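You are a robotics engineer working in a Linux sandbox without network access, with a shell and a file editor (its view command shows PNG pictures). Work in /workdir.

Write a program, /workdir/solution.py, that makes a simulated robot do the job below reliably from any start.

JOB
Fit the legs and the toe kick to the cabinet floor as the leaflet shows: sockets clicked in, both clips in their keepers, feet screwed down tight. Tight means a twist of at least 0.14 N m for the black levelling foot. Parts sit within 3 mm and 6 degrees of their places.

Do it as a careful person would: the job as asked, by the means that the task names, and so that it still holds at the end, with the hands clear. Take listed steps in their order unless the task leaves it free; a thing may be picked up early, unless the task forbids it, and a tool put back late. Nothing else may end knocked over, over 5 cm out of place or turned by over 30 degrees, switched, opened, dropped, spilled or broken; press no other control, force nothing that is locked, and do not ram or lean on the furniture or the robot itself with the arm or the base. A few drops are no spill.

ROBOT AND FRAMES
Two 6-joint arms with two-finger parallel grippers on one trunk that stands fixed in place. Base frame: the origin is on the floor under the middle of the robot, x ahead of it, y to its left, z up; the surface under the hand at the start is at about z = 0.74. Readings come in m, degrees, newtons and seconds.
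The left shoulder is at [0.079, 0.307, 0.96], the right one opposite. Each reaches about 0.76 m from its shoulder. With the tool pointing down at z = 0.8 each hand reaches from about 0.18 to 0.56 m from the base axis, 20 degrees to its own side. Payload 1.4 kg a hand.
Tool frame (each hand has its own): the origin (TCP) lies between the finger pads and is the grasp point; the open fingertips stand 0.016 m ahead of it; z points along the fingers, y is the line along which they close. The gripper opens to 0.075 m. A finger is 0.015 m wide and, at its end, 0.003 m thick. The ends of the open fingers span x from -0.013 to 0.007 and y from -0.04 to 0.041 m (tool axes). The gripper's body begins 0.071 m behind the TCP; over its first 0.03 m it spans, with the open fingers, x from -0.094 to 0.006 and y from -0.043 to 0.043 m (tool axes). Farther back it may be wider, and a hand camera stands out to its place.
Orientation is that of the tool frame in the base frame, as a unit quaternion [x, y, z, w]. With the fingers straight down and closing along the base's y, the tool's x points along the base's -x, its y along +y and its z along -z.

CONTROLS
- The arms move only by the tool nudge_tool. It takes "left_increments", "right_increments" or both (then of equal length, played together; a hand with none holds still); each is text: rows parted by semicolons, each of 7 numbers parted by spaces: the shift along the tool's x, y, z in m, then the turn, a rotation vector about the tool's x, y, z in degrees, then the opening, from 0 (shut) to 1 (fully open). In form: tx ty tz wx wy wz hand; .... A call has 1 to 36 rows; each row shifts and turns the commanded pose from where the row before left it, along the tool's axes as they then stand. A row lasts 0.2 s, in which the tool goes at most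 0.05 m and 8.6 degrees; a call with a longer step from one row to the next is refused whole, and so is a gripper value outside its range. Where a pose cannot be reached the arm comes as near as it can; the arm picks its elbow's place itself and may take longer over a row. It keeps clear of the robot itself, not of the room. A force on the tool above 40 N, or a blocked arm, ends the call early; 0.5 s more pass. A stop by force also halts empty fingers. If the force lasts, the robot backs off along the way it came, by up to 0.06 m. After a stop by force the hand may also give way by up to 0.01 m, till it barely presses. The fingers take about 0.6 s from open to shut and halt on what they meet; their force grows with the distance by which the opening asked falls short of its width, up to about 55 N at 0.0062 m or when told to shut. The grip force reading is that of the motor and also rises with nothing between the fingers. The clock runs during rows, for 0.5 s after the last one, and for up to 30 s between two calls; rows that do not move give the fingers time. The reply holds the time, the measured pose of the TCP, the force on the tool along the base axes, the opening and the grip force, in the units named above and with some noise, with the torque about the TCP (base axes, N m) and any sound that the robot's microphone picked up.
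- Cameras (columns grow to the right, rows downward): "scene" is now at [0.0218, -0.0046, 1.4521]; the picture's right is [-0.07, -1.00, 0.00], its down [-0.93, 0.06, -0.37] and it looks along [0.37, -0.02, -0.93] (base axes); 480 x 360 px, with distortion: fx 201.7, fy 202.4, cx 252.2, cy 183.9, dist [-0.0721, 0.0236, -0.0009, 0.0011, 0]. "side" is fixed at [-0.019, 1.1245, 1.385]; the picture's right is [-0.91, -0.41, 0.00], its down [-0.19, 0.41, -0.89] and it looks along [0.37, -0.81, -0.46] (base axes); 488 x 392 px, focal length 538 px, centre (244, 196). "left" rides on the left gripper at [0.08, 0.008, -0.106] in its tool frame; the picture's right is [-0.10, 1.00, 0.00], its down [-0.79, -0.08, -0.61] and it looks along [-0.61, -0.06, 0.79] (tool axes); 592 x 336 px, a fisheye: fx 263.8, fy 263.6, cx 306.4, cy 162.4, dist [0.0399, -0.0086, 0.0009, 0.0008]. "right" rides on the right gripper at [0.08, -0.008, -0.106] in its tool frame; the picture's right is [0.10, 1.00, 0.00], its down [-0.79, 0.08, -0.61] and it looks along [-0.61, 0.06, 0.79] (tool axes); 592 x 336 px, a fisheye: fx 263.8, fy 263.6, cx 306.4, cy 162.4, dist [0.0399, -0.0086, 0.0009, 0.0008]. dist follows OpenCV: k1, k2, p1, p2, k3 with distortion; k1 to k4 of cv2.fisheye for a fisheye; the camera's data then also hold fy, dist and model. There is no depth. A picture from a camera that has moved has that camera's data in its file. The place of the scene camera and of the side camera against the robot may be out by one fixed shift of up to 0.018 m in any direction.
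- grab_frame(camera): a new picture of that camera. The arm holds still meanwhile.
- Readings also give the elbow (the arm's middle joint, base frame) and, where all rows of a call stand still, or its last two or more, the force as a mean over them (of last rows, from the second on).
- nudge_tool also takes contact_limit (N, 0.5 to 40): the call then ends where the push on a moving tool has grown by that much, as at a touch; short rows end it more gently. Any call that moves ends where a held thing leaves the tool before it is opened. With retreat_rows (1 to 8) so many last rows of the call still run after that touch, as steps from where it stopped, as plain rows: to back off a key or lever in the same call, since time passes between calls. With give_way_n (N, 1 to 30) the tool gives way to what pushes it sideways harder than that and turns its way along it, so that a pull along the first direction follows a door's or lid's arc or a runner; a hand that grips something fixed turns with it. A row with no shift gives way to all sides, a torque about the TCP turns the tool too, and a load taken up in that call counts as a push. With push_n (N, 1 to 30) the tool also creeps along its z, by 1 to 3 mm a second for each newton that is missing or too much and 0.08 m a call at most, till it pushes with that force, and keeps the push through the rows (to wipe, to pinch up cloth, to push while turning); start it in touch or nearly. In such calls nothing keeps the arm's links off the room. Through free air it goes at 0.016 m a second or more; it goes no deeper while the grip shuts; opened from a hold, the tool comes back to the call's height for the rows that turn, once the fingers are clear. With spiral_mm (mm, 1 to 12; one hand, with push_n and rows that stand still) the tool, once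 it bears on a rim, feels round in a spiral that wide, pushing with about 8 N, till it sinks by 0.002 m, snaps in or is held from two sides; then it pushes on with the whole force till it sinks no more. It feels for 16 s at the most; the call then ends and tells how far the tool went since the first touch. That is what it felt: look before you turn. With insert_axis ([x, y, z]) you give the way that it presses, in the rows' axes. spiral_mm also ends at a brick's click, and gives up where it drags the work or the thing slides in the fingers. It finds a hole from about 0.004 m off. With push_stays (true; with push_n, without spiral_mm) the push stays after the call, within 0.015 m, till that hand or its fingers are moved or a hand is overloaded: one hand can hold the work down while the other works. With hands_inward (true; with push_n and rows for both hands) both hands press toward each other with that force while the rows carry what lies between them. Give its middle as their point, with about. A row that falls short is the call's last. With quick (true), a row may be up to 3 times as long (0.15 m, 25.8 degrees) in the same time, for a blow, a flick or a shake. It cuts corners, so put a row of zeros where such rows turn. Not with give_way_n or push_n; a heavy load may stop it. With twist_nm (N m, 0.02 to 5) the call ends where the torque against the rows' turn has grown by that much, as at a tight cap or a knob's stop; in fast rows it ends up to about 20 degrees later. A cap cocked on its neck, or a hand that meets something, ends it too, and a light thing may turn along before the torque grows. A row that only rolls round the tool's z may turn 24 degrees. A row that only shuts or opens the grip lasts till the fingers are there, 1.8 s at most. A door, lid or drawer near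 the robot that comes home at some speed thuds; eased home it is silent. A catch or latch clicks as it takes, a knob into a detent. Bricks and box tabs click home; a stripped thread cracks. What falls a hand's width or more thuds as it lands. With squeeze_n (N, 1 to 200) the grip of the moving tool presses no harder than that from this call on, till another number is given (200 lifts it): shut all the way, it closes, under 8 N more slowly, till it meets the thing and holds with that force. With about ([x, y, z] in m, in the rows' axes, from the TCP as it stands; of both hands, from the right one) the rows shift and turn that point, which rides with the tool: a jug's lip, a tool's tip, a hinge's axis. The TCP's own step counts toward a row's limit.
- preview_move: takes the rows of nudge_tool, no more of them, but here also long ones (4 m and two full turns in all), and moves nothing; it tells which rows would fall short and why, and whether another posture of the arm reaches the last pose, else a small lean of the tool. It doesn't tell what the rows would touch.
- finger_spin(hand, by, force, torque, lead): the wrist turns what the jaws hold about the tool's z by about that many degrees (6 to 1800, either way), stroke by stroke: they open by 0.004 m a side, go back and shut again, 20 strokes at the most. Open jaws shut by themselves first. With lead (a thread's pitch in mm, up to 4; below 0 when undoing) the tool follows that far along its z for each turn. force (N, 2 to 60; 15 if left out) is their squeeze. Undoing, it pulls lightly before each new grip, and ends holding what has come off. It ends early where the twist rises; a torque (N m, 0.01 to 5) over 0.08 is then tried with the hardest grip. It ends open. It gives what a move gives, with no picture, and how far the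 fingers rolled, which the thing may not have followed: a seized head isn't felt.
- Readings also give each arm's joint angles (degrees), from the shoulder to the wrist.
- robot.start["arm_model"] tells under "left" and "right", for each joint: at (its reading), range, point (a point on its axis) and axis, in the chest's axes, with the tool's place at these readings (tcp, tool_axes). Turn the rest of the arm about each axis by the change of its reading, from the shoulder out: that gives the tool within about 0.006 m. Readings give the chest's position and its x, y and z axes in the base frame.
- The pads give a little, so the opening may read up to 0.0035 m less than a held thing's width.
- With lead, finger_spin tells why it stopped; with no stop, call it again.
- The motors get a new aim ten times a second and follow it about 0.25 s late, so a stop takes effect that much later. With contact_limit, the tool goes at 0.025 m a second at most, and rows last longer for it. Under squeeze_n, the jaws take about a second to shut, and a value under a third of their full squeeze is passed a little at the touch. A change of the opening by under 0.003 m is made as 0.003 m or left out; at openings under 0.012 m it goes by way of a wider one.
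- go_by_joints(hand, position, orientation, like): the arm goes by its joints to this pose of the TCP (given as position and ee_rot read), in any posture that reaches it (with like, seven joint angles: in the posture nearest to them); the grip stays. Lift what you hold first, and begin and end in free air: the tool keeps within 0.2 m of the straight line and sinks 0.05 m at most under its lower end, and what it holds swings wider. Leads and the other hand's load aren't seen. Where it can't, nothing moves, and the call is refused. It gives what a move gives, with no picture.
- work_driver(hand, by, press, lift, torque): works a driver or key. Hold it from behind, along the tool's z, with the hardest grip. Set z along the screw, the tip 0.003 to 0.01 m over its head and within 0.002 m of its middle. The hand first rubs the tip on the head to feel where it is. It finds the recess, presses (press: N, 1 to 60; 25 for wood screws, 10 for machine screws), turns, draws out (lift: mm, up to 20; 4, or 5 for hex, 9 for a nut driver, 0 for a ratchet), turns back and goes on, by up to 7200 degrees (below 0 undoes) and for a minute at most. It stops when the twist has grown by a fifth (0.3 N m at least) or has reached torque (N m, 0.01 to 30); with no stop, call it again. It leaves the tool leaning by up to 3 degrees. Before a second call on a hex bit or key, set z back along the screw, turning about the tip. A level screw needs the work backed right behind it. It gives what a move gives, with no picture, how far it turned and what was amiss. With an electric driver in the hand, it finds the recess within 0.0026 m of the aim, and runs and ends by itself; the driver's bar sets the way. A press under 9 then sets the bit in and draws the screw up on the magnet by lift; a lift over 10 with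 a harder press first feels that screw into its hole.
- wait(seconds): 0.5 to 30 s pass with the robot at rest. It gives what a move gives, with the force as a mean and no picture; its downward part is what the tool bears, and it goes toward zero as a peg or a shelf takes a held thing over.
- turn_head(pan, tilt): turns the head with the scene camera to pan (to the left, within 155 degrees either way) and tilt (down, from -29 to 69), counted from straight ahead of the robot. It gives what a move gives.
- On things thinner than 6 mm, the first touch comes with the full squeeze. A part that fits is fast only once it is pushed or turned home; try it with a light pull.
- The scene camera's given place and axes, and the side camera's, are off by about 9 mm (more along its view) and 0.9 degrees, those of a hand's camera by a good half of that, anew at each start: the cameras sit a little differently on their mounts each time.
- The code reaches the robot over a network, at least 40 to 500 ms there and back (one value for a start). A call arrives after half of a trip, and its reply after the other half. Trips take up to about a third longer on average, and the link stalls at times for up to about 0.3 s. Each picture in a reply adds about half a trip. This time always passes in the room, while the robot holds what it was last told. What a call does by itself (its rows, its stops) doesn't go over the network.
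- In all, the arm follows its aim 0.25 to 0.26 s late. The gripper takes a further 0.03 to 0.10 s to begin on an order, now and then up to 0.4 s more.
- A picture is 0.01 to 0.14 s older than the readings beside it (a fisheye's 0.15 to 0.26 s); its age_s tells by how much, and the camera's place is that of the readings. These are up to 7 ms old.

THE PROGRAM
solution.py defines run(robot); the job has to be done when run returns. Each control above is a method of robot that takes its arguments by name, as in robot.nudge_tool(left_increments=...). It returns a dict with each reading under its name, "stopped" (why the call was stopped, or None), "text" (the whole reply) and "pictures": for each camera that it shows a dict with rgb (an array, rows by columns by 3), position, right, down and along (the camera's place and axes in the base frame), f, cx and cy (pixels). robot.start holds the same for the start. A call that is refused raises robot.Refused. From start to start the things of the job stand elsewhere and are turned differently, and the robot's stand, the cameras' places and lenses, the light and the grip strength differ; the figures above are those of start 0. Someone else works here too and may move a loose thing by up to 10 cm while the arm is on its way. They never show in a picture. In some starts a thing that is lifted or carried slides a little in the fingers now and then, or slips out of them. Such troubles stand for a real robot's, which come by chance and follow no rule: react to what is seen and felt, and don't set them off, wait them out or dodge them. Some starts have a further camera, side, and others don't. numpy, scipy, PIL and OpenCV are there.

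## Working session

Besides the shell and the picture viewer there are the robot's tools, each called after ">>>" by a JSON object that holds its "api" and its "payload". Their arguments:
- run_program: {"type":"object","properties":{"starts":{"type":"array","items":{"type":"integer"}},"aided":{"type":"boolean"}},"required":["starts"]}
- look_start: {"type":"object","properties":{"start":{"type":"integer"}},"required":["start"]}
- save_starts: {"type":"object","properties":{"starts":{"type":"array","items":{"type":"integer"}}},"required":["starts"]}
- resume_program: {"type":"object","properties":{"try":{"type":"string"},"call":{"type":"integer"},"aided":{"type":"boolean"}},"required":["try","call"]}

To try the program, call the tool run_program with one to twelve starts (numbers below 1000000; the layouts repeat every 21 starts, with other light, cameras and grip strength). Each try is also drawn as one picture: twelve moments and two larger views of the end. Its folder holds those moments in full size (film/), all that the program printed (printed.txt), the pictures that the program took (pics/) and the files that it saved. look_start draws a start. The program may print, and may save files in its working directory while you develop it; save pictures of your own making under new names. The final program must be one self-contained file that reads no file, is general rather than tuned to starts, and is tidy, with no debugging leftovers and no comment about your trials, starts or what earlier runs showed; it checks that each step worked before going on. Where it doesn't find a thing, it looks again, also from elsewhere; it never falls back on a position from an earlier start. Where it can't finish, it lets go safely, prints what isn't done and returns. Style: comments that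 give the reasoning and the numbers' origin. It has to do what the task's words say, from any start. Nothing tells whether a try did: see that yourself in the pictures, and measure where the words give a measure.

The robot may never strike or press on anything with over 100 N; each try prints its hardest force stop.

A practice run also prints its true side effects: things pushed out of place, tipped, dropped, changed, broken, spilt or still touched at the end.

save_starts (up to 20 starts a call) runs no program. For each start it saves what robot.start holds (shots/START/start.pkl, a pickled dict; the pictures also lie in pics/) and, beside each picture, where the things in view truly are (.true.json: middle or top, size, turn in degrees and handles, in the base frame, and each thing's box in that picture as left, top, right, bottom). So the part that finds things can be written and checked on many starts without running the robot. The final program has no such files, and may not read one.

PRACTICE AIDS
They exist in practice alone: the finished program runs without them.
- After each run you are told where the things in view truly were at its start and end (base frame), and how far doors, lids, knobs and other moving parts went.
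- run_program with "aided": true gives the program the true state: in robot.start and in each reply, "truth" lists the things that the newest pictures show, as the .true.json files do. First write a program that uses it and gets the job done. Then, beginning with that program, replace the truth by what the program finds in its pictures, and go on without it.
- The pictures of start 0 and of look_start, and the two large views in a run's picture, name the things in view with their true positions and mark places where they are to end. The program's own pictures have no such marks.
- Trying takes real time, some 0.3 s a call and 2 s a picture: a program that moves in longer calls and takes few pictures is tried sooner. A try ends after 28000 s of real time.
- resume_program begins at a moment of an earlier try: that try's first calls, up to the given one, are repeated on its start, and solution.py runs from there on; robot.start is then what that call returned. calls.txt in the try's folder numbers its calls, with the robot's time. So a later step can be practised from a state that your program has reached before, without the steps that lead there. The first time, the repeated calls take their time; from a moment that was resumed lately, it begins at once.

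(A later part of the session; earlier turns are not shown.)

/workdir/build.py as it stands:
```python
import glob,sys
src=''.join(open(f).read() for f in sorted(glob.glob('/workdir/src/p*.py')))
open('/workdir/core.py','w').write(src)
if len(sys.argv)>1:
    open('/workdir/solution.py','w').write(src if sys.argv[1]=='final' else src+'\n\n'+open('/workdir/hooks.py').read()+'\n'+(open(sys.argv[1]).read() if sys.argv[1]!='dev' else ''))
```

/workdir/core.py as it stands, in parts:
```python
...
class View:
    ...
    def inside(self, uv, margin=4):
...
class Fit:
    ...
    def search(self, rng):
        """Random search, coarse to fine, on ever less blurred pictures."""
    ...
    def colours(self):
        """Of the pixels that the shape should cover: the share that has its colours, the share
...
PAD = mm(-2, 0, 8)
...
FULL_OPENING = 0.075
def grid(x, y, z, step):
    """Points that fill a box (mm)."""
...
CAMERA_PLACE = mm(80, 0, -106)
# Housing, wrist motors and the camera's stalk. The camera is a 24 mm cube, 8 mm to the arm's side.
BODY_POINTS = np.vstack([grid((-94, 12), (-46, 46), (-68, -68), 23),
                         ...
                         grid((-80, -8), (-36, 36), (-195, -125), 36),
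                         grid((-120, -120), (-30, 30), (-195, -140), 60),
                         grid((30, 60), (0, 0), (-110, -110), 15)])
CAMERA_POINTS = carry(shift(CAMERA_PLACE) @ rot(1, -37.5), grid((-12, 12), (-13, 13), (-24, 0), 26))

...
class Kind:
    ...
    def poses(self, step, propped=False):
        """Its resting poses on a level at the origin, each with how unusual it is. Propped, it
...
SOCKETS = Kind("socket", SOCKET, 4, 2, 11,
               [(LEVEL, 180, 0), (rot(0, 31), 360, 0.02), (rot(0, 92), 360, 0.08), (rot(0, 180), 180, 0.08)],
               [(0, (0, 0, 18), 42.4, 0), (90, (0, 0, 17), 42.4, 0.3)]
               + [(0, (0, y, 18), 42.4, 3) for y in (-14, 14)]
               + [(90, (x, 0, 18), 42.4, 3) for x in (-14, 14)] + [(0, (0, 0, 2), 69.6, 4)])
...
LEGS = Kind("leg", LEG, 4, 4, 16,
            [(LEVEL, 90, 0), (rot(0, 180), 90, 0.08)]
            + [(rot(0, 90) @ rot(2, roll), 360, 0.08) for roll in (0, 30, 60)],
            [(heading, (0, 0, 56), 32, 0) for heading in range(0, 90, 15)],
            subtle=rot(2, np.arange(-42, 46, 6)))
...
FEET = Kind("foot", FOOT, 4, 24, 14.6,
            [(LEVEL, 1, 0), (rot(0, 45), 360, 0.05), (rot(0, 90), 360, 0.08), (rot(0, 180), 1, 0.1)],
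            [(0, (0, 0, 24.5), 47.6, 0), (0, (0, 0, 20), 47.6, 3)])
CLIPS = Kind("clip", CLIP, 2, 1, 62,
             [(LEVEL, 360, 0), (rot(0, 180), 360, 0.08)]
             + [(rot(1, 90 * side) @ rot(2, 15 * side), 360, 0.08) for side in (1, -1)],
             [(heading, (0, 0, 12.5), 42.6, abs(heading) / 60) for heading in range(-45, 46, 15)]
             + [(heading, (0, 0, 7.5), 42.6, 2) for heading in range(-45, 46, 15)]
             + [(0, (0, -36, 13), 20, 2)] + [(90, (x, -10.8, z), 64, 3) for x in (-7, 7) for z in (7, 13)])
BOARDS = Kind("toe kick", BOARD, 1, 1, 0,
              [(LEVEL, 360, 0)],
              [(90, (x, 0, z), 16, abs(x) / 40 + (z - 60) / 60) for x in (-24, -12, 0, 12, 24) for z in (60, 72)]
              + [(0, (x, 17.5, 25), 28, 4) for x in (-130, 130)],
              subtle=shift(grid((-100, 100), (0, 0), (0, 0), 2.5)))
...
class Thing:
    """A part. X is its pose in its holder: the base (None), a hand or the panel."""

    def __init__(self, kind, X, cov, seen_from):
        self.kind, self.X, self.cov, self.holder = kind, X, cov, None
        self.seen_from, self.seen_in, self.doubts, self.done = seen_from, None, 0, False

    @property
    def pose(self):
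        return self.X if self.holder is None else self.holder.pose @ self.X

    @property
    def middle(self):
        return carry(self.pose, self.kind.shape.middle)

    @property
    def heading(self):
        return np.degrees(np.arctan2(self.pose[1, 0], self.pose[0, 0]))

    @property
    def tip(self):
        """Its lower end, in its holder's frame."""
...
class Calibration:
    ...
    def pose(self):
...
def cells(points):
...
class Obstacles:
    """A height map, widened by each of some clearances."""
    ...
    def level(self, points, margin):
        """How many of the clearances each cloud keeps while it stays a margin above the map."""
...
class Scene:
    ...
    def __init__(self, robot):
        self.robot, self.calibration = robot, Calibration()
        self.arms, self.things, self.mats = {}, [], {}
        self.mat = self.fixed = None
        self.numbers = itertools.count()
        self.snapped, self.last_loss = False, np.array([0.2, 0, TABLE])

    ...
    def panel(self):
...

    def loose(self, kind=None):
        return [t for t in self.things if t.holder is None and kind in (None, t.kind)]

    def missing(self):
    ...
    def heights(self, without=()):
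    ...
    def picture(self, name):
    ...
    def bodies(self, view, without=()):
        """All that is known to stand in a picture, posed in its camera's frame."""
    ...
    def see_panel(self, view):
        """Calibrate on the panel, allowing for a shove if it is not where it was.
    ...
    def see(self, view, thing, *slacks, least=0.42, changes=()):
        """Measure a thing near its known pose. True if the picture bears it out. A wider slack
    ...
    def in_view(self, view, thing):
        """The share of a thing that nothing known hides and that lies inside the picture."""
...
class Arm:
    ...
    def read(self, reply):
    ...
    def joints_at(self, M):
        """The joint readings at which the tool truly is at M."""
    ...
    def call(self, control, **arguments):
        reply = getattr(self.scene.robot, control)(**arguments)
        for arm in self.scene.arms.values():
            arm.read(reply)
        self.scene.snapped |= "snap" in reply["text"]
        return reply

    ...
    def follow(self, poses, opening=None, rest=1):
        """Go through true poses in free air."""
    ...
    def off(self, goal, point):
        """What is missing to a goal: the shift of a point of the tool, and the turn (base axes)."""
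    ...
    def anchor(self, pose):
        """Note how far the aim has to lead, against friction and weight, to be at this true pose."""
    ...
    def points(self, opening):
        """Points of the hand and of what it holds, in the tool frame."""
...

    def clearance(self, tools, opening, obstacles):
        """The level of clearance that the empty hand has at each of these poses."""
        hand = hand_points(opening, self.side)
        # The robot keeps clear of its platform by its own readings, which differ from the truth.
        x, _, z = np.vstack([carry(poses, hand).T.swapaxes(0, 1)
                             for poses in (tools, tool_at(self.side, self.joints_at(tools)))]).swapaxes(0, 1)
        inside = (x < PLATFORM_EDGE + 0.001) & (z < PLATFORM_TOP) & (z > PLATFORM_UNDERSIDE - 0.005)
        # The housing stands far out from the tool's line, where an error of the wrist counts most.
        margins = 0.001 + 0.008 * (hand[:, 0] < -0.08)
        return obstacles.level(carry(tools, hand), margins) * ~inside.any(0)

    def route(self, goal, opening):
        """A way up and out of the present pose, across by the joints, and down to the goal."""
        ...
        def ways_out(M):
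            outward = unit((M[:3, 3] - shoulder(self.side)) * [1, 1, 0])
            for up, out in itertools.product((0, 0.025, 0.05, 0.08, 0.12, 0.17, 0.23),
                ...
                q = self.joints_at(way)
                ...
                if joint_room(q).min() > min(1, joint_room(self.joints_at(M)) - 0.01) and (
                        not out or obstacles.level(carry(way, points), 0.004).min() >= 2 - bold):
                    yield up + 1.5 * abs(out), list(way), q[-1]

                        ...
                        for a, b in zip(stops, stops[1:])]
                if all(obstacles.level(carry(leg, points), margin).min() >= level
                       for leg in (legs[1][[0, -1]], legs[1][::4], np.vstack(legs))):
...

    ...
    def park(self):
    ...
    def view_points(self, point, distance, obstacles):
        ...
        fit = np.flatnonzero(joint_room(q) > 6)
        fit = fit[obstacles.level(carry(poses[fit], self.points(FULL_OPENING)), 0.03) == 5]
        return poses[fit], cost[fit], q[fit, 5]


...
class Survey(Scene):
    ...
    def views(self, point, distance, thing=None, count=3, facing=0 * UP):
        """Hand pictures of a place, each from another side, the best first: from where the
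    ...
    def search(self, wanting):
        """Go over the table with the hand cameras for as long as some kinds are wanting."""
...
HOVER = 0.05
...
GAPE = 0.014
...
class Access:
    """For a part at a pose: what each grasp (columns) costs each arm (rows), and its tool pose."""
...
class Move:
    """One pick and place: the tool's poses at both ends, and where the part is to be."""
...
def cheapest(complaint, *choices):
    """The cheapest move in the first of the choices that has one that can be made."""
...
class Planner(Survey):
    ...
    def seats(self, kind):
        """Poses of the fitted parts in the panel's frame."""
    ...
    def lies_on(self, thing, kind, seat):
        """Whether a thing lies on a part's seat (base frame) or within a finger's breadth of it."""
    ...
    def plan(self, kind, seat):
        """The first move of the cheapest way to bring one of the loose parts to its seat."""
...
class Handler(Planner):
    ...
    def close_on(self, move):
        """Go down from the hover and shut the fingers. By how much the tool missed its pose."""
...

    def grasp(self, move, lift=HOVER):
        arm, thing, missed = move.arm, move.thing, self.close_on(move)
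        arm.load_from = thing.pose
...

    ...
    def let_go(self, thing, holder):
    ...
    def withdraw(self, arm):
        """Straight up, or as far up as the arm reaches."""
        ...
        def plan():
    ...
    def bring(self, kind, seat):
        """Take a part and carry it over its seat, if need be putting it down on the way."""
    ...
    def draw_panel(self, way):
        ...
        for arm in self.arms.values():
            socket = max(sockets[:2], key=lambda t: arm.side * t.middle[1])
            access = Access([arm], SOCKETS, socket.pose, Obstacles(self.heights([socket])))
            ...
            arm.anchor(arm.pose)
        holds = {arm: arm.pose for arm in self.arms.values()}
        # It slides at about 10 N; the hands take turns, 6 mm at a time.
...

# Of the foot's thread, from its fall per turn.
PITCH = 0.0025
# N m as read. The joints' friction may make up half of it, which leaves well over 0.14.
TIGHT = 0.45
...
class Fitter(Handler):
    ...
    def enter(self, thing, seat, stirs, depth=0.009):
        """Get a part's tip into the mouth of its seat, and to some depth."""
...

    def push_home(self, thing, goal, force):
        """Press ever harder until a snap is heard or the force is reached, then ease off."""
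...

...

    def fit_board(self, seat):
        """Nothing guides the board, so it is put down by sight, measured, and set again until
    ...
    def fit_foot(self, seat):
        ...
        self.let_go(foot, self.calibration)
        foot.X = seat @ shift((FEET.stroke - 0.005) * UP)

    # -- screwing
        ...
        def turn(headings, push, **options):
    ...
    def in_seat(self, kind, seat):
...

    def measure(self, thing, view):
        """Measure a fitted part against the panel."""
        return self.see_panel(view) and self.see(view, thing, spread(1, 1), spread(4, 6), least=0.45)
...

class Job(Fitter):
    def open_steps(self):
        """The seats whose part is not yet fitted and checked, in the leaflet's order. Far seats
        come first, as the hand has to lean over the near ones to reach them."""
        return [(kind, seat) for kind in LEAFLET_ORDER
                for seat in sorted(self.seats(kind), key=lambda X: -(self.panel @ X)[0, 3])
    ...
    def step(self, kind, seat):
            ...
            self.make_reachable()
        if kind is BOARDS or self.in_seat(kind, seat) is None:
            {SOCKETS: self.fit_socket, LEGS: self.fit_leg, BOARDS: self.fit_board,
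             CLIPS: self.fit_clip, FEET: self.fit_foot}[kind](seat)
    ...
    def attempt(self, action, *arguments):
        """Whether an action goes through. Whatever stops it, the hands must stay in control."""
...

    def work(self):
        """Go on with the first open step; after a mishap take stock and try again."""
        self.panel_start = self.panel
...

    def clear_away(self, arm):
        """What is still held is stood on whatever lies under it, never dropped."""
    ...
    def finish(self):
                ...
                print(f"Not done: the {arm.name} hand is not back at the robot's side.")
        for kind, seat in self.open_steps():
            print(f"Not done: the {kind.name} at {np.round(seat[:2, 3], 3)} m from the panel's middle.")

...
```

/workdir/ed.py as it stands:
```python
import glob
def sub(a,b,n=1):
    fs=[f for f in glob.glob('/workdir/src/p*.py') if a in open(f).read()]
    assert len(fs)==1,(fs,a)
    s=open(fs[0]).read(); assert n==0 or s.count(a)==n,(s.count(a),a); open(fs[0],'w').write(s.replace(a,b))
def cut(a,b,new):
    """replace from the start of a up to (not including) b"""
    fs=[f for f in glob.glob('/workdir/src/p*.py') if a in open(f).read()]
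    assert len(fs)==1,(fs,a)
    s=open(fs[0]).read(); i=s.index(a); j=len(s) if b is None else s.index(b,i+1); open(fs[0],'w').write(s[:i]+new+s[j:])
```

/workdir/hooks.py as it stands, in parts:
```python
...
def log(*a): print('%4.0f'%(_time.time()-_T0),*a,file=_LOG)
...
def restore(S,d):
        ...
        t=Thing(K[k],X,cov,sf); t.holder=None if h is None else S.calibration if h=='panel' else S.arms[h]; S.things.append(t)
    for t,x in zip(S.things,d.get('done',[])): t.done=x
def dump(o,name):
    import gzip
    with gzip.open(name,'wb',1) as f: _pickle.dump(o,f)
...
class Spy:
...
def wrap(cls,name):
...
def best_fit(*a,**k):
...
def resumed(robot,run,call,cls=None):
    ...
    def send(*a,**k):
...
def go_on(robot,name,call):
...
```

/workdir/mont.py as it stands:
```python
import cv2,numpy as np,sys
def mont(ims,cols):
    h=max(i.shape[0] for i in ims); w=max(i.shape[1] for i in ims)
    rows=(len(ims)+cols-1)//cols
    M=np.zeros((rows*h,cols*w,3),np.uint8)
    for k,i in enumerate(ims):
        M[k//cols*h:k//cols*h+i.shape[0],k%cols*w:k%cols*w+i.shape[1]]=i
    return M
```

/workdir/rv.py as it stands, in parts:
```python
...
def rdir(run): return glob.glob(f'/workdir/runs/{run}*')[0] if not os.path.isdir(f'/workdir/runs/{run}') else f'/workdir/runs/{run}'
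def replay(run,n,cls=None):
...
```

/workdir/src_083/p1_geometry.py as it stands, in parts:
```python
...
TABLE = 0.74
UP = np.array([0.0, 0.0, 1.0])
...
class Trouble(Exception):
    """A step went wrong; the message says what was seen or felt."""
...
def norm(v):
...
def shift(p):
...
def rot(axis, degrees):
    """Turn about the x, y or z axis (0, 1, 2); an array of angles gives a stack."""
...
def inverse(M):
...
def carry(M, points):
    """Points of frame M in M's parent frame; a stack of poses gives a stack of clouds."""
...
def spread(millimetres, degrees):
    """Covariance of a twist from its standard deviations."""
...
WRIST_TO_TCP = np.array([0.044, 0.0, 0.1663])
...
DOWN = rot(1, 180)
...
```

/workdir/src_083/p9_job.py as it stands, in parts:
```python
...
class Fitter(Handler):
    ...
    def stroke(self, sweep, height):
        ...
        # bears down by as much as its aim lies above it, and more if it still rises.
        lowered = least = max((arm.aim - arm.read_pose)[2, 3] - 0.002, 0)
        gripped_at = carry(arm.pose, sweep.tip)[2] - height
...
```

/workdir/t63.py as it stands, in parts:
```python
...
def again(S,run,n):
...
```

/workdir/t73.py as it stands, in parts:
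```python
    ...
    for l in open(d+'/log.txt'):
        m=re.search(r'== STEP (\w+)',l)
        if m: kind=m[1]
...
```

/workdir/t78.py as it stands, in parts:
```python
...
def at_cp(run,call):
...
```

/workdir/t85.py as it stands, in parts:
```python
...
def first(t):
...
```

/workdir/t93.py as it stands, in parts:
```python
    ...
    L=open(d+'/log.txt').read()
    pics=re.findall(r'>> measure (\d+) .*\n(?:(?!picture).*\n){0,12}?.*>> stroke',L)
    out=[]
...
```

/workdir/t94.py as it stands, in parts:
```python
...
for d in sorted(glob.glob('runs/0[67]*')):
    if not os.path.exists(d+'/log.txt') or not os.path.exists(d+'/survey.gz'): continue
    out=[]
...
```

```bash
cd /workdir && cat > ed37.py <<'E'
from ed import *
# wrist motor
sub('''# Housing, wrist motors and the camera's stalk. The camera''','''# Housing, roll motors and the camera's stalk. The camera''')
sub('''                         grid((-120, -120), (-30, 30), (-195, -140), 60),
''','')
sub('''CAMERA_POINTS = carry(''','''# The lower half of the wrist's yaw motor, a drum ahead of the wrist that does not turn with the tool.
DRUM_POINTS = carry(rot(0, np.arange(-90, 91, 45)), grid((40, 92), (0, 0), (-29, -29), 26)).reshape(-1, 3)
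CAMERA_POINTS = carry(''')
sub('''    def clearance(self, tools, opening, obstacles):
''','''    def clouds(self, tools, points):
        """These points of the tool, followed by those of the wrist's drum, at each of some poses."""
        q = self.joints_at(tools)
        wrists = tools @ inverse(rot(0, q[:, 4]) @ rot(2, q[:, 5]) @ DOWN @ shift(WRIST_TO_TCP))
        return np.hstack([carry(tools, points), carry(wrists, DRUM_POINTS)])

    def clearance(self, tools, opening, obstacles):
''')
sub('''        margins = 0.001 + 0.008 * (hand[:, 0] < -0.08)
        return obstacles.level(carry(tools, hand), margins) * ~inside.any(0)''',
'''        margins = np.r_[0.001 + 0.008 * (hand[:, 0] < -0.08), np.full(len(DRUM_POINTS), 0.009)]
        return obstacles.level(self.clouds(tools, hand), margins) * ~inside.any(0)''')
sub("obstacles.level(carry(way, points), 0.004)","obstacles.level(self.clouds(way, points), 0.004)")
sub("obstacles.level(carry(leg, points), margin)","obstacles.level(self.clouds(leg, points), margin)")
sub("obstacles.level(carry(poses[fit], self.points(FULL_OPENING)), 0.03)","obstacles.level(self.clouds(poses[fit], self.points(FULL_OPENING)), 0.03)")
# sounds
sub("self.snapped, self.last_loss = False, np.array([0.2, 0, TABLE])","self.clicks, self.popped_near, self.last_loss = 0, None, np.array([0.2, 0, TABLE])")
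sub('''    def loose(self, kind=None):
''','''    @property
    def unclicked(self):
        """Whether fewer sockets are clicked in, by their sounds, than stand in their seats."""
        return self.clicks < sum(t.kind is SOCKETS and t.holder is self.calibration for t in self.things)

    def loose(self, kind=None):
''')
sub('''        self.scene.snapped |= "snap" in reply["text"]
''','''        # A socket snaps as it goes in, and pops if it is levered out again.
        self.scene.clicks += reply["text"].count("snap") - reply["text"].count("pop")
        if "pop" in reply["text"]:
            self.scene.popped_near = self.read_pose[:3, 3]
''')
cut("    def push_home(self, thing, goal, force):","    def fit_board(self, seat):",'''    def push_home(self, arm, point, goal, depth, force):
        """Go down the last depth, press ever harder until a snap is heard or the force is reached,
        and ease off. Whether it snapped."""
        moves = [(shift(h * UP) @ goal, -3 * UP) for h in np.linspace(depth, 0, 2 + int(depth / 0.006))]
        reached, clicks = 3, self.clicks
        for asked in range(min(force, 18), 55, 6):
            reply = arm.work(point, moves + [(goal, -f * UP) for f in np.arange(reached, asked + 1, 3)])
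            moves, reached = [], asked
            if self.clicks > clicks or reply["short"] or arm.force[2] > force:
                break
        arm.work(point, [(goal, -f * UP) for f in np.linspace(reached, 2, 5)])
        return self.clicks > clicks

    def fit_socket(self, seat):
        socket = self.bring(SOCKETS, seat)
        clicks, goal = self.clicks, self.enter(socket, seat, (0, 3.5))
        if self.clicks <= clicks and not self.push_home(socket.holder, socket.tip, goal, 0.002, CLICK):
            raise Trouble("the socket does not click in")
        self.let_go(socket, self.calibration)

    def press_sockets(self):
        """One socket has popped. They are pressed in turn, through what stands on them, until it snaps."""
        for seat in sorted(self.seats(SOCKETS), key=lambda X: norm((self.panel @ X)[:3, 3] - self.popped_near)):
            top = self.in_seat(FEET, seat) or self.in_seat(LEGS, seat) or self.in_seat(SOCKETS, seat)
            if top and self.unclicked:
                for arm in self.arms.values():
                    arm.park()
                arm = self.take_hold(list(self.arms.values()), top)
                self.push_home(arm, PAD, arm.pose, 0, CLICK)
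                arm.send([], arm.width + GAPE, rest=3)
                self.withdraw(arm)
        self.popped_near = None

    def fit_leg(self, seat):
        leg = self.bring(LEGS, seat)
        self.push_home(leg.holder, leg.tip, self.enter(leg, seat, (0,)), 0.007, 9)
        self.let_go(leg, self.calibration)

''')
sub('''        goal = self.enter''','''        goal = self.enter''',0) if False else None
sub('''        self.push_home(leg.holder, leg.tip, self.enter(leg, seat, (0,)), 0.007, 9)
''','''        goal = self.enter(leg, seat, (0,))
        self.push_home(leg.holder, leg.tip, goal, 0.007, 9)
''')
sub('''# Of the foot's thread, from its fall per turn.
''','''# N as read. Push fits go home under 30 N at most.
CLICK = 33
# Of the foot's thread, from its fall per turn.
''')
sub('''    def grasp(self, move, lift=HOVER):
''','''    def take_hold(self, arms, thing):
        """Grip a fitted part where it stands. The arm that holds it."""
        access = Access(arms, thing.kind, thing.pose, Obstacles(self.heights([thing])))
        move = cheapest(f"no hand gets hold of the {thing.kind.name}",
                        [Move(arms, thing, access, access, access.costs + thing.kind.costs)])
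        arm = move.arm
        arm.follow(arm.route(move.hover, FULL_OPENING), FULL_OPENING, rest=2)
        self.see_panel(self.picture(arm.name))
        self.close_on(move)
        arm.anchor(arm.pose)
        return arm

    def grasp(self, move, lift=HOVER):
''')
cut("            socket = max(sockets[:2], key=lambda t: arm.side * t.middle[1])","        holds = {arm: arm.pose",
'''            self.take_hold([arm], max(sockets[:2], key=lambda t: arm.side * t.middle[1]))
''')
# adoption
sub('''    def measure(self, thing, view):
''','''    def look_in_seat(self, kind, seat):
        """A lost part may have fallen into its seat, where no search of the table finds it."""
        thing = Thing(kind, seat @ shift(FOOT_AT_REST * UP * (kind is FEET)), spread(1, 1), 0.2)
        thing.holder = self.calibration
        if any(self.see(view, thing, spread(1, 1), spread(4, 6), least=0.55)
               for view in self.views(thing.middle, 0.09, thing, count=2)):
            self.things.append(thing)

    def measure(self, thing, view):
''')
sub('''        foot.X = seat @ shift((FEET.stroke - 0.005) * UP)
''','''        foot.X = seat @ shift(FOOT_AT_REST * UP)
''')
sub('''# N m as read. The joints''','''# How far a foot stands above its seat before it is turned.
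FOOT_AT_REST = FEET.stroke - 0.005
# N m as read. The joints''')
sub('''        if kind is BOARDS or self.in_seat(kind, seat) is None:
''','''        if kind in (LEGS, CLIPS, FEET) and kind in self.missing() and self.in_seat(kind, seat) is None \\
                and not any(self.lies_on(thing, kind, self.panel @ seat) for thing in self.loose(kind)):
            self.look_in_seat(kind, seat)
        if kind is BOARDS or self.in_seat(kind, seat) is None:
''')
# main loop
cut("    def work(self):\n        \"\"\"Go on with","    def clear_away(self, arm):",'''    def go_on(self, action, *arguments):
        """Attempt an action; if the last one has failed, take stock first."""
        self.in_order = (self.in_order or self.attempt(self.recover)) and self.attempt(action, *arguments)
        return self.in_order

    def work(self):
        """Go on with the first open step, until none is left or ten tries bring no progress."""
        self.panel_start, setbacks, fewest = self.panel, 0, np.inf
        self.go_on(self.prepare)
        while self.open_steps() and setbacks < 10:
            setbacks += 1
            if len(self.open_steps()) < fewest:
                setbacks, fewest = 0, len(self.open_steps())
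                for arm in self.arms.values():
                    arm.mishaps.clear()
            elif setbacks % 3 == 2:
                # What is believed of the parts may be at fault, so they get a close look anew.
                for thing in self.loose(self.open_steps()[0][0]):
                    thing.seen_from = 1
            self.go_on(self.step, *self.open_steps()[0])
            if self.popped_near is not None:
                self.go_on(self.press_sockets)
        if not self.open_steps() and not any(self.go_on(self.restore_panel) for _ in range(2)):
            print("Not done: the panel lies nearer to the robot than it did.")

''')
sub('''class Job(Fitter):
''','''class Job(Fitter):
    # Whether the last action has gone through.
    in_order = True

''')
sub('''        for kind, seat in self.open_steps():
            print(f"Not done: the {kind.name} at''','''        if self.unclicked:
            print("Not done: a socket has come unclicked.")
        for kind, seat in self.open_steps():
            print(f"Not done: the {kind.name} at''')
E
python3 ed37.py && python3 build.py && sed -n '/^def resumed/,/^def [a-z_]*(/p' hooks.py | cut -c1-250; sed -n '/^def carry/,/^$/p;/^def rot/,/^$/p;/^def inverse/,/^$/p' src/p1_geometry.py
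cat > t81.py <<'E'
from t78 import *
S=at_cp('083_start259',1021); a=S.arms['right']; t=S.loose(FEET)[0]
ob=Obstacles(S.heights([t]))
for dz in (0,-0.005,-0.01,-0.015,-0.02):
    M=shift(dz*UP)@a.pose; c=a.clouds(M[None],np.zeros((0,3)))[0]
    print(dz,(M[:3,3]*1000).round(),a.clearance(M[None],0.06,ob),((c[:,2]-S.heights([t])[cells(c)])*1000).round().min(), (c[np.argmin(c[:,2]-S.heights([t])[cells(c)])]*1000).round())
t0=time.time(); m=S.plan(FEET,S.panel@[X for k,X in S.open_steps()][0]); print(m.cost,m.arm.name,m.arm.joints_at(m.pick),time.time()-t0)
E
python3 t81.py
```

```text
def resumed(robot,run,call,cls=None):
    pics=_pickle.load(open(f'/workdir/shots/{_ST%21}/start.pkl','rb'))['pictures']; robot.start=dict(robot.start,pictures=pics)
    S=(cls or Job)(robot); restore(S,undump(f'/workdir/runs/{run}/cp_{call}.gz')); Dev.scene=S; Dev.calls=call; Dev.resumed=True; return S
def stat(A,goal,thing,tag):
def rot(axis, degrees):
    """Turn about the x, y or z axis (0, 1, 2); an array of angles gives a stack."""
    a = np.radians(degrees)
    i, j = (axis + 1) % 3, (axis + 2) % 3
    M = np.tile(np.eye(4), np.shape(a) + (1, 1))
    M[..., i, i] = M[..., j, j] = np.cos(a)
    M[..., j, i] = np.sin(a)
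    M[..., i, j] = -np.sin(a)
    return M

def inverse(M):
    N = np.array(M)
    N[..., :3, :3] = np.swapaxes(M[..., :3, :3], -1, -2)
    N[..., :3, 3] = -(N[..., :3, :3] @ M[..., :3, 3:])[..., 0]
    return N

def carry(M, points):
    """Points of frame M in M's parent frame; a stack of poses gives a stack of clouds."""
    moved = np.asarray(points) @ np.swapaxes(M[..., :3, :3], -1, -2)
    return moved + (M[:3, 3] if M.ndim == 2 else M[..., None, :3, 3])

0 [ 250. -134.  790.] [0] 9.0 [ 367. -250.  854.]
-0.005 [ 250. -134.  785.] [0] 4.0 [ 367. -250.  849.]
-0.01 [ 250. -134.  780.] [0] -1.0 [ 367. -250.  844.]
-0.015 [ 250. -134.  775.] [0] -6.0 [ 367. -250.  839.]
-0.02 [ 250. -134.  770.] [0] -11.0 [ 367. -250.  834.]
21.370276230143865 right [ 56.   53.   98.5  65.5 -11.8  19.5] 2.0863537788391113
```

```bash
cd /workdir && python3 - <<'E'
s=open('hooks.py').read()
s=s.replace("    for t,x in zip(S.things,d.get('done',[])): t.done=x\n","    for t,x in zip(S.things,d.get('done',[])): t.done=x\n    S.clicks=sum(t.kind is SOCKETS and t.holder is S.calibration for t in S.things)\n")
s+='''@wrap(Job,'look_in_seat')
def _(old,S,kind,seat):
    old(S,kind,seat); log('== look_in_seat',kind.name,bool(S.in_seat(kind,seat)))
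@wrap(Job,'press_sockets')
def _(old,S):
    log('== press_sockets',S.clicks); old(S); log('== pressed',S.clicks)
'''
open('hooks.py','w').write(s)
E
cat > e10.py <<'E'
@guarded
def run(robot):
    if _ST==259:
        S=resumed(robot,'083_start259',1023); S.clicks=3; S.popped_near=np.array([.25,-.134,.79])
        S.go_on(S.press_sockets)
        S.clicks=3; S.popped_near=np.array([.25,-.134,.79])
        S.go_on(S.press_sockets); S.clicks=4
        S.finish()
    else:
        S=resumed(robot,'083_start257',630)
        for _ in range(5):
            if S.open_steps()[0][0] is FEET: break
            S.go_on(S.step,*S.open_steps()[0])
        S.finish()
E
cat > t82.py <<'E'
from rv import *; import rv; rv.log=lambda *a:None
import re
run=sys.argv[1]; out=[]; cur=None
for l in open(rdir(run)+'/log.txt'):
    m=re.search(r'== STEP (\w+)',l)
    if m: cur=m[1]
    m=re.search(r'>> measure (\d+)',l)
    if m and cur in('socket','leg','clip'):
        n=int(m[1]); S,v=replay(run,n); S.see_panel(v)
        for kind in (LEGS,CLIPS,FEET):
            for seat in S.seats(kind):
                t=Thing(kind,seat@shift(FOOT_AT_REST*UP*(kind is FEET)),spread(1,1),0.2); t.holder=S.calibration
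                if S.in_seat(kind,seat) or not S.in_seat(SOCKETS if kind is LEGS else LEGS,seat) or norm(t.middle-v.pose[:3,3])>0.25 or S.in_view(v,t)<0.3: continue
                f=max((best_fit(v,kind.shape,inverse(v.pose)@t.pose,t.cov+sl,S.bodies(v,[t]),3) for sl in (spread(1,1),spread(4,6))),key=lambda f:f.score)
                out.append('%s%.2f/%.2f'%(kind.name[0],f.score,f.colours()[0]))
print(run,' '.join(out))
E
python3 build.py; nproc; time (for s in 257 258 260 262 271 274; do python3 t82.py 083_start$s & done; wait); python3 build.py e10.py
```

```text
2
083_start262 l0.20/0.37 l0.29/0.35 l0.21/0.19 l0.25/0.29 f0.20/0.40 f0.21/0.41 c0.19/0.00 f0.22/0.40 c0.13/0.00 f0.19/0.37 f0.09/0.21 f0.10/0.18
083_start258 l0.27/0.30 l0.21/0.34 l0.36/0.19 l0.31/0.27 f0.22/0.39 f0.15/0.35 c0.14/0.00 f0.20/0.32 f0.15/0.21 c0.22/0.00 f0.21/0.40 f0.15/0.19 f0.08/0.21
083_start274 l0.18/0.28 l0.27/0.17 l0.22/0.31 l0.19/0.20 f0.16/0.33 f0.20/0.34 c0.19/0.00 f0.11/0.27 c0.15/0.00 f0.24/0.42 f0.16/0.18 f0.17/0.29 f0.18/0.18 f0.10/0.22
083_start260 l0.23/0.23 l0.21/0.36 l0.25/0.20 l0.30/0.61 l0.29/0.22 f0.21/0.27 f0.23/0.53 c0.12/0.00 f0.14/0.10 f0.22/0.22 c0.15/0.00 f0.14/0.32 f0.14/0.19 f0.08/0.19
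083_start271 l0.15/0.48 l0.19/0.34 l0.26/0.51 l0.25/0.18 f0.22/0.26 f0.20/0.28 c0.16/0.00 f0.19/0.37 c0.13/0.00 f0.27/0.35 f0.29/0.20 f0.12/0.29 f0.18/0.22 f0.09/0.20
083_start257 l0.25/0.32 l0.18/0.36 l0.22/0.18 l0.36/0.23 f0.19/0.32 f0.21/0.38 c0.30/0.00 f0.17/0.36 c0.19/0.00 f0.13/0.20 f0.14/0.41 f0.13/0.43 f0.10/0.21 f0.28/0.36
real	0m35.409s
user	1m7.409s
sys	0m0.987s
```

```bash
cd /workdir && sed -i 's/spread(1, 1), spread(4, 6), least=0.55)/spread(1, 1), spread(4, 6), least=0.5)/' src/p9_job.py && python3 build.py e10.py && grep -c "least=0.5)" solution.py
```

```text
2
```

>>> {"api": "resume_program", "payload": {"try": "083_start259", "call": 1023}}

```text
start 259: the program ran to its end; ended at 2235 s after 86 calls; force stops 0; side effects: none; picture: runs/084_start259/film.png
truly, at the start (base frame, m): cabinet floor panel middle [0.466, -0.081, 0.749], turned -89.0 degrees; grey cabinet leg middle [0.522, 0.386, 0.779], turned -20.0 degrees; grey cabinet leg middle [0.439, 0.226, 0.779], turned -111.0 degrees; grey cabinet leg middle [0.312, -0.528, 0.779], turned -60.0 degrees; grey cabinet leg middle [0.511, -0.45, 0.779], turned -61.0 degrees; blue toe kick clip middle [0.549, 0.169, 0.75], turned -73.0 degrees; blue toe kick clip middle [0.682, -0.356, 0.75], turned 88.0 degrees; brown toe kick board middle [0.283, 0.071, 0.782], turned -94.0 degrees; black leg socket middle [0.35, -0.335, 0.759], turned -90.0 degrees; black levelling foot middle [0.529, 0.271, 0.757], turned -135.0 degrees; black leg socket middle [0.262, -0.369, 0.756], turned 44.0 degrees; black levelling foot middle [0.336, 0.409, 0.755], turned 138.0 degrees; black leg socket middle [0.413, -0.592, 0.756], turned -106.0 degrees; black levelling foot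 middle [0.662, 0.231, 0.755], turned 120.0 degrees; black leg socket middle [0.59, -0.335, 0.759], turned -90.0 degrees; black levelling foot middle [0.612, 0.43, 0.755], turned 105.0 degrees
truly, at the end (base frame, m): cabinet floor panel middle [0.466, -0.081, 0.749], turned -89.0 degrees; grey cabinet leg middle [0.419, 0.049, 0.803], turned -90.0 degrees; grey cabinet leg middle [0.545, 0.049, 0.803], turned -89.0 degrees; grey cabinet leg middle [0.547, -0.21, 0.803], turned -1.0 degrees; grey cabinet leg middle [0.424, -0.211, 0.804], turned 0.0 degrees; blue toe kick clip middle [0.413, -0.212, 0.795], turned -89.0 degrees; blue toe kick clip middle [0.407, 0.049, 0.79], turned -89.0 degrees; brown toe kick board middle [0.374, -0.081, 0.8], turned -89.0 degrees; black leg socket middle [0.422, -0.212, 0.764], turned -90.0 degrees; black levelling foot middle [0.545, 0.049, 0.843], turned -106.0 degrees; black leg socket middle [0.545, 0.05, 0.764], turned 90.0 degrees; black levelling foot middle [0.547, -0.21, 0.843], turned -28.0 degrees; black leg socket middle [0.547, -0.21, 0.764], turned -89.0 degrees; black levelling foot middle [0.229, -0.131, 0.755], turned -179.0 degrees; black leg socket middle [0.42, 0.048, 0.764], turned -90.0 degrees; black levelling foot middle [0.427, -0.211, 0.843], turned 115.0 degrees
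Not done: the foot at [-0.1 -0. ] m from the panel's middle.
```

```bash
cd /workdir; grep -v "learn panel\|hardest press of base, trunk or arm so far: 47 N$" runs/084_start259/log.txt | cut -c1-190 | head -90; grep -c . runs/084_start259/log.txt
```

```text
1002 == press_sockets 3
1005 picture 1 right call 1026
1007   settle 2 [-0.1  0.6 -0.4] [ 0.2 -0.  -0. ] F1
1008   settle 1 [-0.4 -0.4 -0.2] [-0.1  0.2  0.1] F2
1012 >>   work 1032  F [-3.3 -1.1 15.5] T [-0.05, -0.23, 0.01] w46.2 z848.6
1013 >>   work 1033  F [-2.1 -0.8 22. ] T [-0.04, -0.29, 0.01] w46.2 z847.6
1015 >>   work 1034  F [-2.  -0.2  1.6] T [-0.07, -0.03, 0.06] w46.2 z850.4
1016 == pressed 4
1016 == press_sockets 3
1021 picture 2 right call 1040
1023   settle 3 [-0.1  0.8  0.4] [-0.2 -0.1  0.1] F2
1024   settle 1 [ 0.6 -0.5 -0.5] [ 0.2 -0.   0.1] F2
1028 >>   work 1047  F [ 1.5  0.5 17.8] T [-0.03, -0.23, 0.03] w46.2 z849.9
1029 >>   work 1048  F [-0.3  0.3 23.6] T [-0.03, -0.26, 0.01] w46.2 z849.2
1031 >>   work 1049  F [-2.6 -0.3 28. ] T [-0.01, -0.34, 0.05] w46.2 z848.2
1032 >>   work 1050  F [-2.9 -0.1 30.9] T [-0.04, -0.28, 0.01] w46.2 z846.3
1034 >>   work 1051  F [-2.6  0.1 30.7] T [-0.05, -0.33, 0.04] w46.2 z843.7
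1035 >>   work 1052  F [-0.8 -1.  36.4] T [-0.05, -0.37, 0.01] w46.2 z843.0
1037 >>   work 1053  F [0.7 0.7 5. ] T [-0.03, -0.12, 0.06] w46.2 z851.8
1044 picture 3 left call 1059
1046   settle 1 [-0.8  0.4  0. ] [ 0.4 -0.5 -1.3] F2
1046   settle 1 [-0.2 -0.   0.2] [-0.3  0.1  0. ] F2
1051 >>   work 1064  F [-0.6 -0.9 18.2] T [0.11, 0.01, 0.08] w30.3 z816.4
1054 >>   work 1065  F [-2.4  2.1 24.8] T [-0.18, -0.3, 0.05] w30.3 z815.4
1056 >>   work 1066  F [-1.1  0.4 28.4] T [-0.15, -0.31, 0.05] w30.3 z813.3
1058 >>   work 1067  F [-3.   2.  29.1] T [-0.13, -0.31, 0.06] w30.3 z809.4
1060 >>   work 1068  F [ 0.3 -1.6 34.6] T [-0.07, -0.15, 0.05] w30.3 z808.6
1062 >>   work 1069  F [-3.7  2.6  2.2] T [-0.09, -0.04, 0.05] w30.3 z818.1
1068 picture 4 right call 1075
1069   settle 1 [-1.1  0.2 -1.2] [0.2 0.1 0.1] F2
1070   settle 1 [ 0.7 -0.1 -0.6] [-0.1  0.2 -0.3] F1
1074 >>   work 1080  F [-2.9  0.  17.2] T [-0.15, 0.1, 0.02] w45.9 z847.3
1075 >>   work 1081  F [-1.7 -1.5 23.8] T [-0.11, 0.05, 0.05] w45.9 z845.2
1077 >>   work 1082  F [ 0.9 -0.7 26.3] T [0.01, 0.01, 0.0] w45.9 z841.9
1078 >>   work 1083  F [ 0.3 -0.2 29.1] T [0.05, 0.03, 0.01] w45.9 z838.4
1080 >>   work 1084  F [-1.4 -0.3 34.4] T [0.06, -0.02, 0.0] w45.9 z837.3
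1082 >>   work 1085  F [-5.  -0.6  4. ] T [-0.08, 0.07, 0.02] w45.9 z850.9
1088 picture 5 left call 1091
1091   settle 3 [-0.1  0.1  1.1] [0.  0.1 0.1] F4
1092   settle 2 [ 0.2 -0.4  0.7] [-0.1 -0.1 -0. ] F4
1096 >>   work 1099  F [-3.5  1.1 17.8] T [-0.07, 0.0, 0.0] w46.2 z846.0
1098 >>   work 1100  F [-1.4  1.2 22.8] T [-0.04, -0.15, 0.0] w46.2 z842.7
1099 >>   work 1101  F [ 1.  -0.5 24.8] T [-0.16, -0.2, -0.03] w46.2 z838.5
1101 >>   work 1102  F [-2.1  0.7 28.7] T [-0.17, -0.31, 0.0] w46.2 z835.7
1102 >>   work 1103  F [-2.2  1.9 34.9] T [-0.27, -0.4, -0.04] w46.2 z834.2
1104 >>   work 1104  F [-0.2 -0.1  6.7] T [0.03, 0.06, -0.03] w46.2 z850.2
1105 == pressed 3
133
```

```bash
cd /workdir && cat > ed38.py <<'E'
from ed import *
sub('''        self.popped_near = None

''','''        # Whatever has levered it out may also have shifted the toe kick and the clips.
        for thing in self.things:
            thing.done &= thing.kind not in (BOARDS, CLIPS)
        self.popped_near = None

''')
E
python3 ed38.py; cat > st.py <<'E'
import re,sys,glob,numpy as np
for f in sorted(glob.glob(f'runs/{sys.argv[1]}*/log.txt')):
    rises=[];Fs=[];Fx=[];z0=None;T=[];n=0;lead=[]
    for l in open(f):
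        m=re.search(r'>> begin z([\d.]+) h([-\d.]+) lead([-\d.]+)',l)
        if m: z0=float(m[1]); n+=1; lead.append(float(m[3])); lastT=None; continue
        m=re.search(r'>> stroke .* (True|False) ',l)
        if m:
            z0=None
            if m[1]=='True': T.append(lastT)
        m=re.search(r'>>   work .*F \[([^\]]*)\] T \[([^\]]*)\] w[\d.]+ z([\d.]+)',l)
        if m and z0:
            F=np.array(m[1].split(),float); rises.append(float(m[3])-z0); Fs.append(F[2]); Fx.append(np.hypot(*F[:2])); lastT=float(m[2].split(',')[2])
    if n: print(f[5:17],'strokes',n,'rise max %.1f min %.1f'%(max(rises),min(rises)),'Fz %.0f..%.0f'%(min(Fs),max(Fs)),'side %.0f'%max(Fx),'lead %.1f..%.1f'%(min(lead),max(lead)),'T',T)
E
python3 st.py 083
```

```text
083_start258 strokes 33 rise max 1.5 min -6.6 Fz -4..11 side 8 lead -7.3..5.5 T [0.56, 0.48, 0.61, 0.53]
083_start259 strokes 38 rise max 2.0 min -4.4 Fz -1..11 side 8 lead -5.2..8.7 T [0.56, 0.61, 0.6, 0.5]
083_start260 strokes 28 rise max 0.6 min -5.6 Fz -2..8 side 7 lead -4.7..5.0 T [0.59, 0.52, 0.53, 0.6]
083_start261 strokes 37 rise max 2.8 min -7.3 Fz -4..10 side 8 lead -6.0..10.0 T [0.48, 0.47, 0.6, 0.6]
083_start262 strokes 40 rise max 4.0 min -5.4 Fz -3..11 side 9 lead -6.1..4.6 T [0.53, 0.6, 0.52, 0.56]
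083_start271 strokes 28 rise max -0.2 min -5.1 Fz -3..9 side 8 lead -4.0..4.2 T [0.49, 0.62, 0.66, 0.47]
083_start274 strokes 32 rise max 6.1 min -4.0 Fz -2..15 side 8 lead -5.3..4.5 T [0.53, 0.59, 0.67, 0.53]
```

```bash
cd /workdir && python3 - <<'E'
import re
for run in ('274','262'):
    L=open(f'runs/083_start{run}/log.txt').read().split('\n'); best=(0,0,0)
    for i,l in enumerate(L):
        m=re.search(r'>> begin z([\d.]+)',l)
        if m: z0=float(m[1]); i0=i; on=True
        if '>> stroke' in l: on=False
        m=re.search(r'>>   work .* z([\d.]+)',l)
        if m and globals().get('on') and float(m[1])-z0>best[0]: best=(float(m[1])-z0,i0,i)
    print(run,best); print('\n'.join(l[:130] for l in L[best[1]-2:best[2]+8] if 'learn' not in l))
E
```

```text
274 (6.100000000000023, 608, 610)
 725 >> measure 97 True q0.67 [3.4 0.4 8.6] [-0.2  2.1  0. ] no truth
 725   settle 0 [ 0.4  0.2 -0.5] [0.  0.2 0.1] F6
 725 >> begin z836.5 h8.6 lead4.5
 729   call 580 nudge_tool {'twist_nm': 0.07} stopped in row 4 (right hand): the torque grew by the amount asked; the commanded po
 729 >>   work 580  F [-4.9 -0.9 -0.7] T [-0.01, -0.01, -0.04] w47.1 z842.6
 730 >>   work 581  F [ 1.5 -1.2 14.7] T [-0.1, 0.07, -0.02] w46.8 z839.6
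 731 >>   work 582  F [ 1.8 -1.5 13.7] T [-0.1, 0.07, 0.11] w46.8 z839.8
 732 >>   work 583  F [-5.4 -2.7  9.6] T [0.01, 0.03, 0.07] w46.8 z839.8
 733 >>   work 584  F [ 0.1 -2.5 11.1] T [-0.01, 0.02, 0.06] w46.8 z840.0
 735 >>   work 585  F [ 0.1 -2.2 11.5] T [0.02, 0.04, 0.07] w46.8 z839.9
 736 >>   work 586  F [ 1.6 -2.  11.9] T [-0.06, 0.08, 0.08] w46.8 z840.0
 737 >>   work 587  F [ 0.7 -2.  11.7] T [-0.06, 0.08, 0.05] w46.8 z840.1
262 (4.0, 770, 772)
 965 >>   work 749  F [-5.1  2.7 -0.8] T [-0.03, 0.0, -0.05] w64.0 z830.4
 966   settle 2 [-0.2 -0.4  1.5] [0. 0. 0.] F4
 966 >> begin z825.5 h0.0 lead3.1
 969   call 753 nudge_tool {'twist_nm': 0.07} stopped in row 4 (left hand): the torque grew by the amount asked; the commanded pos
 969 >>   work 753  F [-2.7  2.4 -1.4] T [0.0, 0.0, -0.06] w46.8 z829.5
 970 >>   work 754  F [ 2.3 -3.1  6.8] T [-0.06, 0.07, 0.07] w46.6 z828.1
 971 >>   work 755  F [ 2.  -3.3  6.6] T [-0.01, 0.06, 0.1] w46.6 z828.1
 972 >>   work 756  F [ 1.8 -3.4  5.2] T [-0.06, 0.03, 0.08] w46.6 z828.4
 973 >>   work 757  F [ 1.1 -2.3  5.5] T [-0.07, 0.04, 0.08] w46.6 z828.3
 975 >>   work 758  F [ 1.9 -3.2  6.1] T [-0.07, 0.02, 0.06] w46.6 z828.3
 976 >>   work 759  F [ 2.6 -2.1  5.2] T [-0.04, 0.01, 0.07] w46.6 z828.2
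 977 >>   work 760  F [ 2.4 -1.7  4.9] T [-0.06, 0.01, 0.06] w46.6 z828.3
```

```bash
cd /workdir && python3 - <<'E'
import re,glob,numpy as np
rows=[]
for f in glob.glob('runs/083*/log.txt'):
    z0=None
    for l in open(f):
        m=re.search(r'>> begin z([\d.]+) h([-\d.]+) lead([-\d.]+)',l)
        if m: z0=float(m[1]); lead=float(m[3]); R=[];F=[]; continue
        if '>> stroke' in l:
            if R: rows.append((lead,max(R),max(F)))
            z0=None
        m=re.search(r'>>   work .*F \[([^\]]*)\] T \[([^\]]*)\] w[\d.]+ z([\d.]+)',l)
        if m and z0: R.append(float(m[3])-z0); F.append(float(m[1].split()[2]))
a=np.array(rows)
for lo in range(-8,12,2):
    b=a[(a[:,0]>=lo)&(a[:,0]<lo+2)]
    if len(b): print(lo,len(b),'rise',np.percentile(b[:,1],[50,90,100]).round(1),'F',np.percentile(b[:,2],[50,90,100]).round(1))
E
```

```text
-8 2 rise [-1.3 -1.2 -1.2] F [ 9.5 10.7 11. ]
-6 27 rise [-1.5 -0.9 -0.4] F [ 5.3  8.7 11.3]
-4 40 rise [-1.4 -0.7 -0.4] F [5.  7.  8.7]
-2 66 rise [-1.  -0.1  2. ] F [3.9 6.  7.8]
0 45 rise [-0.9  1.1  1.6] F [3.9 5.9 6.9]
2 29 rise [-0.2  1.8  4. ] F [3.9 6.4 7.5]
4 13 rise [-1.6  2.7  6.1] F [ 5.5 10.  14.7]
6 3 rise [-2.1 -1.5 -1.3] F [4.3 4.9 5. ]
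8 10 rise [-1.1  0.8  1.2] F [ 6.8  9.7 10.5]
10 1 rise [-3.2 -3.2 -3.2] F [4.4 4.4 4.4]
```

```bash
cd /workdir && sed -i 's/lowered = least = max((arm.aim - arm.read_pose)\[2, 3\] - 0.002, 0)/lowered = least = max((arm.aim - arm.read_pose)[2, 3] - 0.001, 0)/' src/p9_job.py && grep -n "lowered = least" src/p9_job.py && python3 build.py e10.py && (nohup python3 paper.py 0:42 > tmp/paper37.txt 2>&1 &) ; sleep 1; head -50 paper.py | cut -c1-200
```

```text
526:        lowered = least = max((arm.aim - arm.read_pose)[2, 3] - 0.001, 0)
# the whole job on paper, with other calibrations and a moved part: where does the planner get stuck?
from t78 import *
import json,pickle,collections,traceback,sys,core
import rv
rv.dump=rv.checkpoint=rv.surveyed=lambda *a,**k:None; rv.MAX_TROUBLES=1e9
st=json.load(open('tmp/stages.json'))
class Stuck(BaseException): pass
def setpose(a,M): a.aim=a.read_pose=a.as_read(M); a.joints=joints_for(a.side,a.read_pose)
def one(seed,verbose=False,hook=None):
    rng=np.random.default_rng(seed); L=str(seed%21); run,first=st[L]; S=at_cp(run,first['socket']); C=S.calibration; ev=[]
    S.things=[t for t in S.things]; S.intent=None
    for n,a in S.arms.items():
        C.x[C.FIXED[n]]=rng.normal(size=6)*[0.3,0.4,0.4,2.5,2.5,2.5]; C.x[C.PASSING[n]]=0; C.x[C.BASE[n]][:3]=rng.normal(size=3)*[0.008,0.002,0.002]
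        a.mishaps=[]; setpose(a,a.home)
        def send(aims,opening=None,rest=0,a=a,**k):
            a.opening=a.opening if opening is None else min(opening,FULL_OPENING); a.width=a.opening or (a.load_width if a.load else 0)
            if len(aims): a.aim=a.read_pose=aims[-1]; a.joints=joints_for(a.side,a.aim)
            return dict(short=False,stopped=None,text='')
        a.send=send; a.settle=lambda goal,*x,a=a,**k:setpose(a,goal); a.call=lambda *x,**k:None
        a.opening=a.width=FULL_OPENING
    d=rng.normal(size=2)*0.0015; S.fixed=np.where(S.fixed>0.85,S.fixed,np.roll(S.fixed,np.round(d/CELL).astype(int),(0,1)))
    for t in S.loose(): t.put(shift([*rng.normal(size=2)*0.001,0])@t.pose)
    def shove():
        t=rng.choice([t for t in S.loose() if t.kind is not BOARDS]); H=S.heights([t])
        for _ in range(30):
            a,r=rng.uniform(0,7),rng.uniform(0.04,0.1); X=shift([r*np.cos(a),r*np.sin(a),0])@t.pose; X=shift([*X[:2,3],TABLE])@rot(2,t.heading)@t.kind.rests[0][0]
            P=carry(X,t.kind.points); P=np.vstack([P+s for s in grid((-8,8),(-8,8),(0,0),8)])
            if (H[cells(P)]<TABLE+0.002).all() and S.mat[cells(P)].all() and min(norm(P[0]-shoulder(s)) for s in(1,-1))<0.74: t.put(X); ev.append('shove %s %s'%(t.kind.name,np.round(t.middle[:2]*1000)
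    class V: number=0
    S.picture=lambda n:V; S.see_panel=lambda v:True; S.watch=lambda *a:True; S.lower=lambda t,m:setpose(t.holder,shift((S.support(t.middle)-carry(t.pose,t.kind.points)[:,2].min())*UP)@t.holder.pose)
    def review(v,w=None):
        for t in S.loose():
            t.seen_in=0
            if tilt(t.pose)<12: t.put(shift([*t.pose[:2,3],S.support(t.middle)])@rot(2,t.heading)@t.kind.rests[0][0])
    S.review=review; S.look_round=lambda:[a.park() for a in S.arms.values()]; S.inspect=lambda:None; S.inspect_panel=lambda:[0 for _ in S.views(S.panel[:3,3],0.19,count=2)]
    def close_on(m):
        miss=np.r_[rng.normal(size=3)*0.001,np.radians(rng.normal(size=3)*0.8)]; setpose(m.arm,m.pick@twist(miss)); m.arm.opening=0; m.arm.width=m.width; return miss
    S.close_on=close_on
    def draw(dr):
        setpose(dr.arm,dr.track[-1]); dr.arm.send([],dr.width+GAPE*(dr.width>0)); S.withdraw(dr.arm); dr.thing.put(shift(dr.way)@dr.thing.pose); [0 for _ in S.views(dr.thing.middle,0.12,count=1)]; ev.
    S.draw_nearer=draw
    og=S.grasp
    def grasp(m,*a):
        og(m,*a)
        if rng.random()<0.12: raise Trouble('injected after grasp')
    S.grasp=grasp
    def enter(t,seat,*a):
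        if rng.random()<0.08:
            t.X=shift(PAD)@rot(1,rng.normal()*10)@shift(mm(rng.normal()*3,0,rng.normal()*3)-PAD)@t.X; raise Trouble('injected slide')
        g=S.holding_at(t,S.panel@seat); setpose(t.holder,g); t.put(S.panel@seat); return g
```

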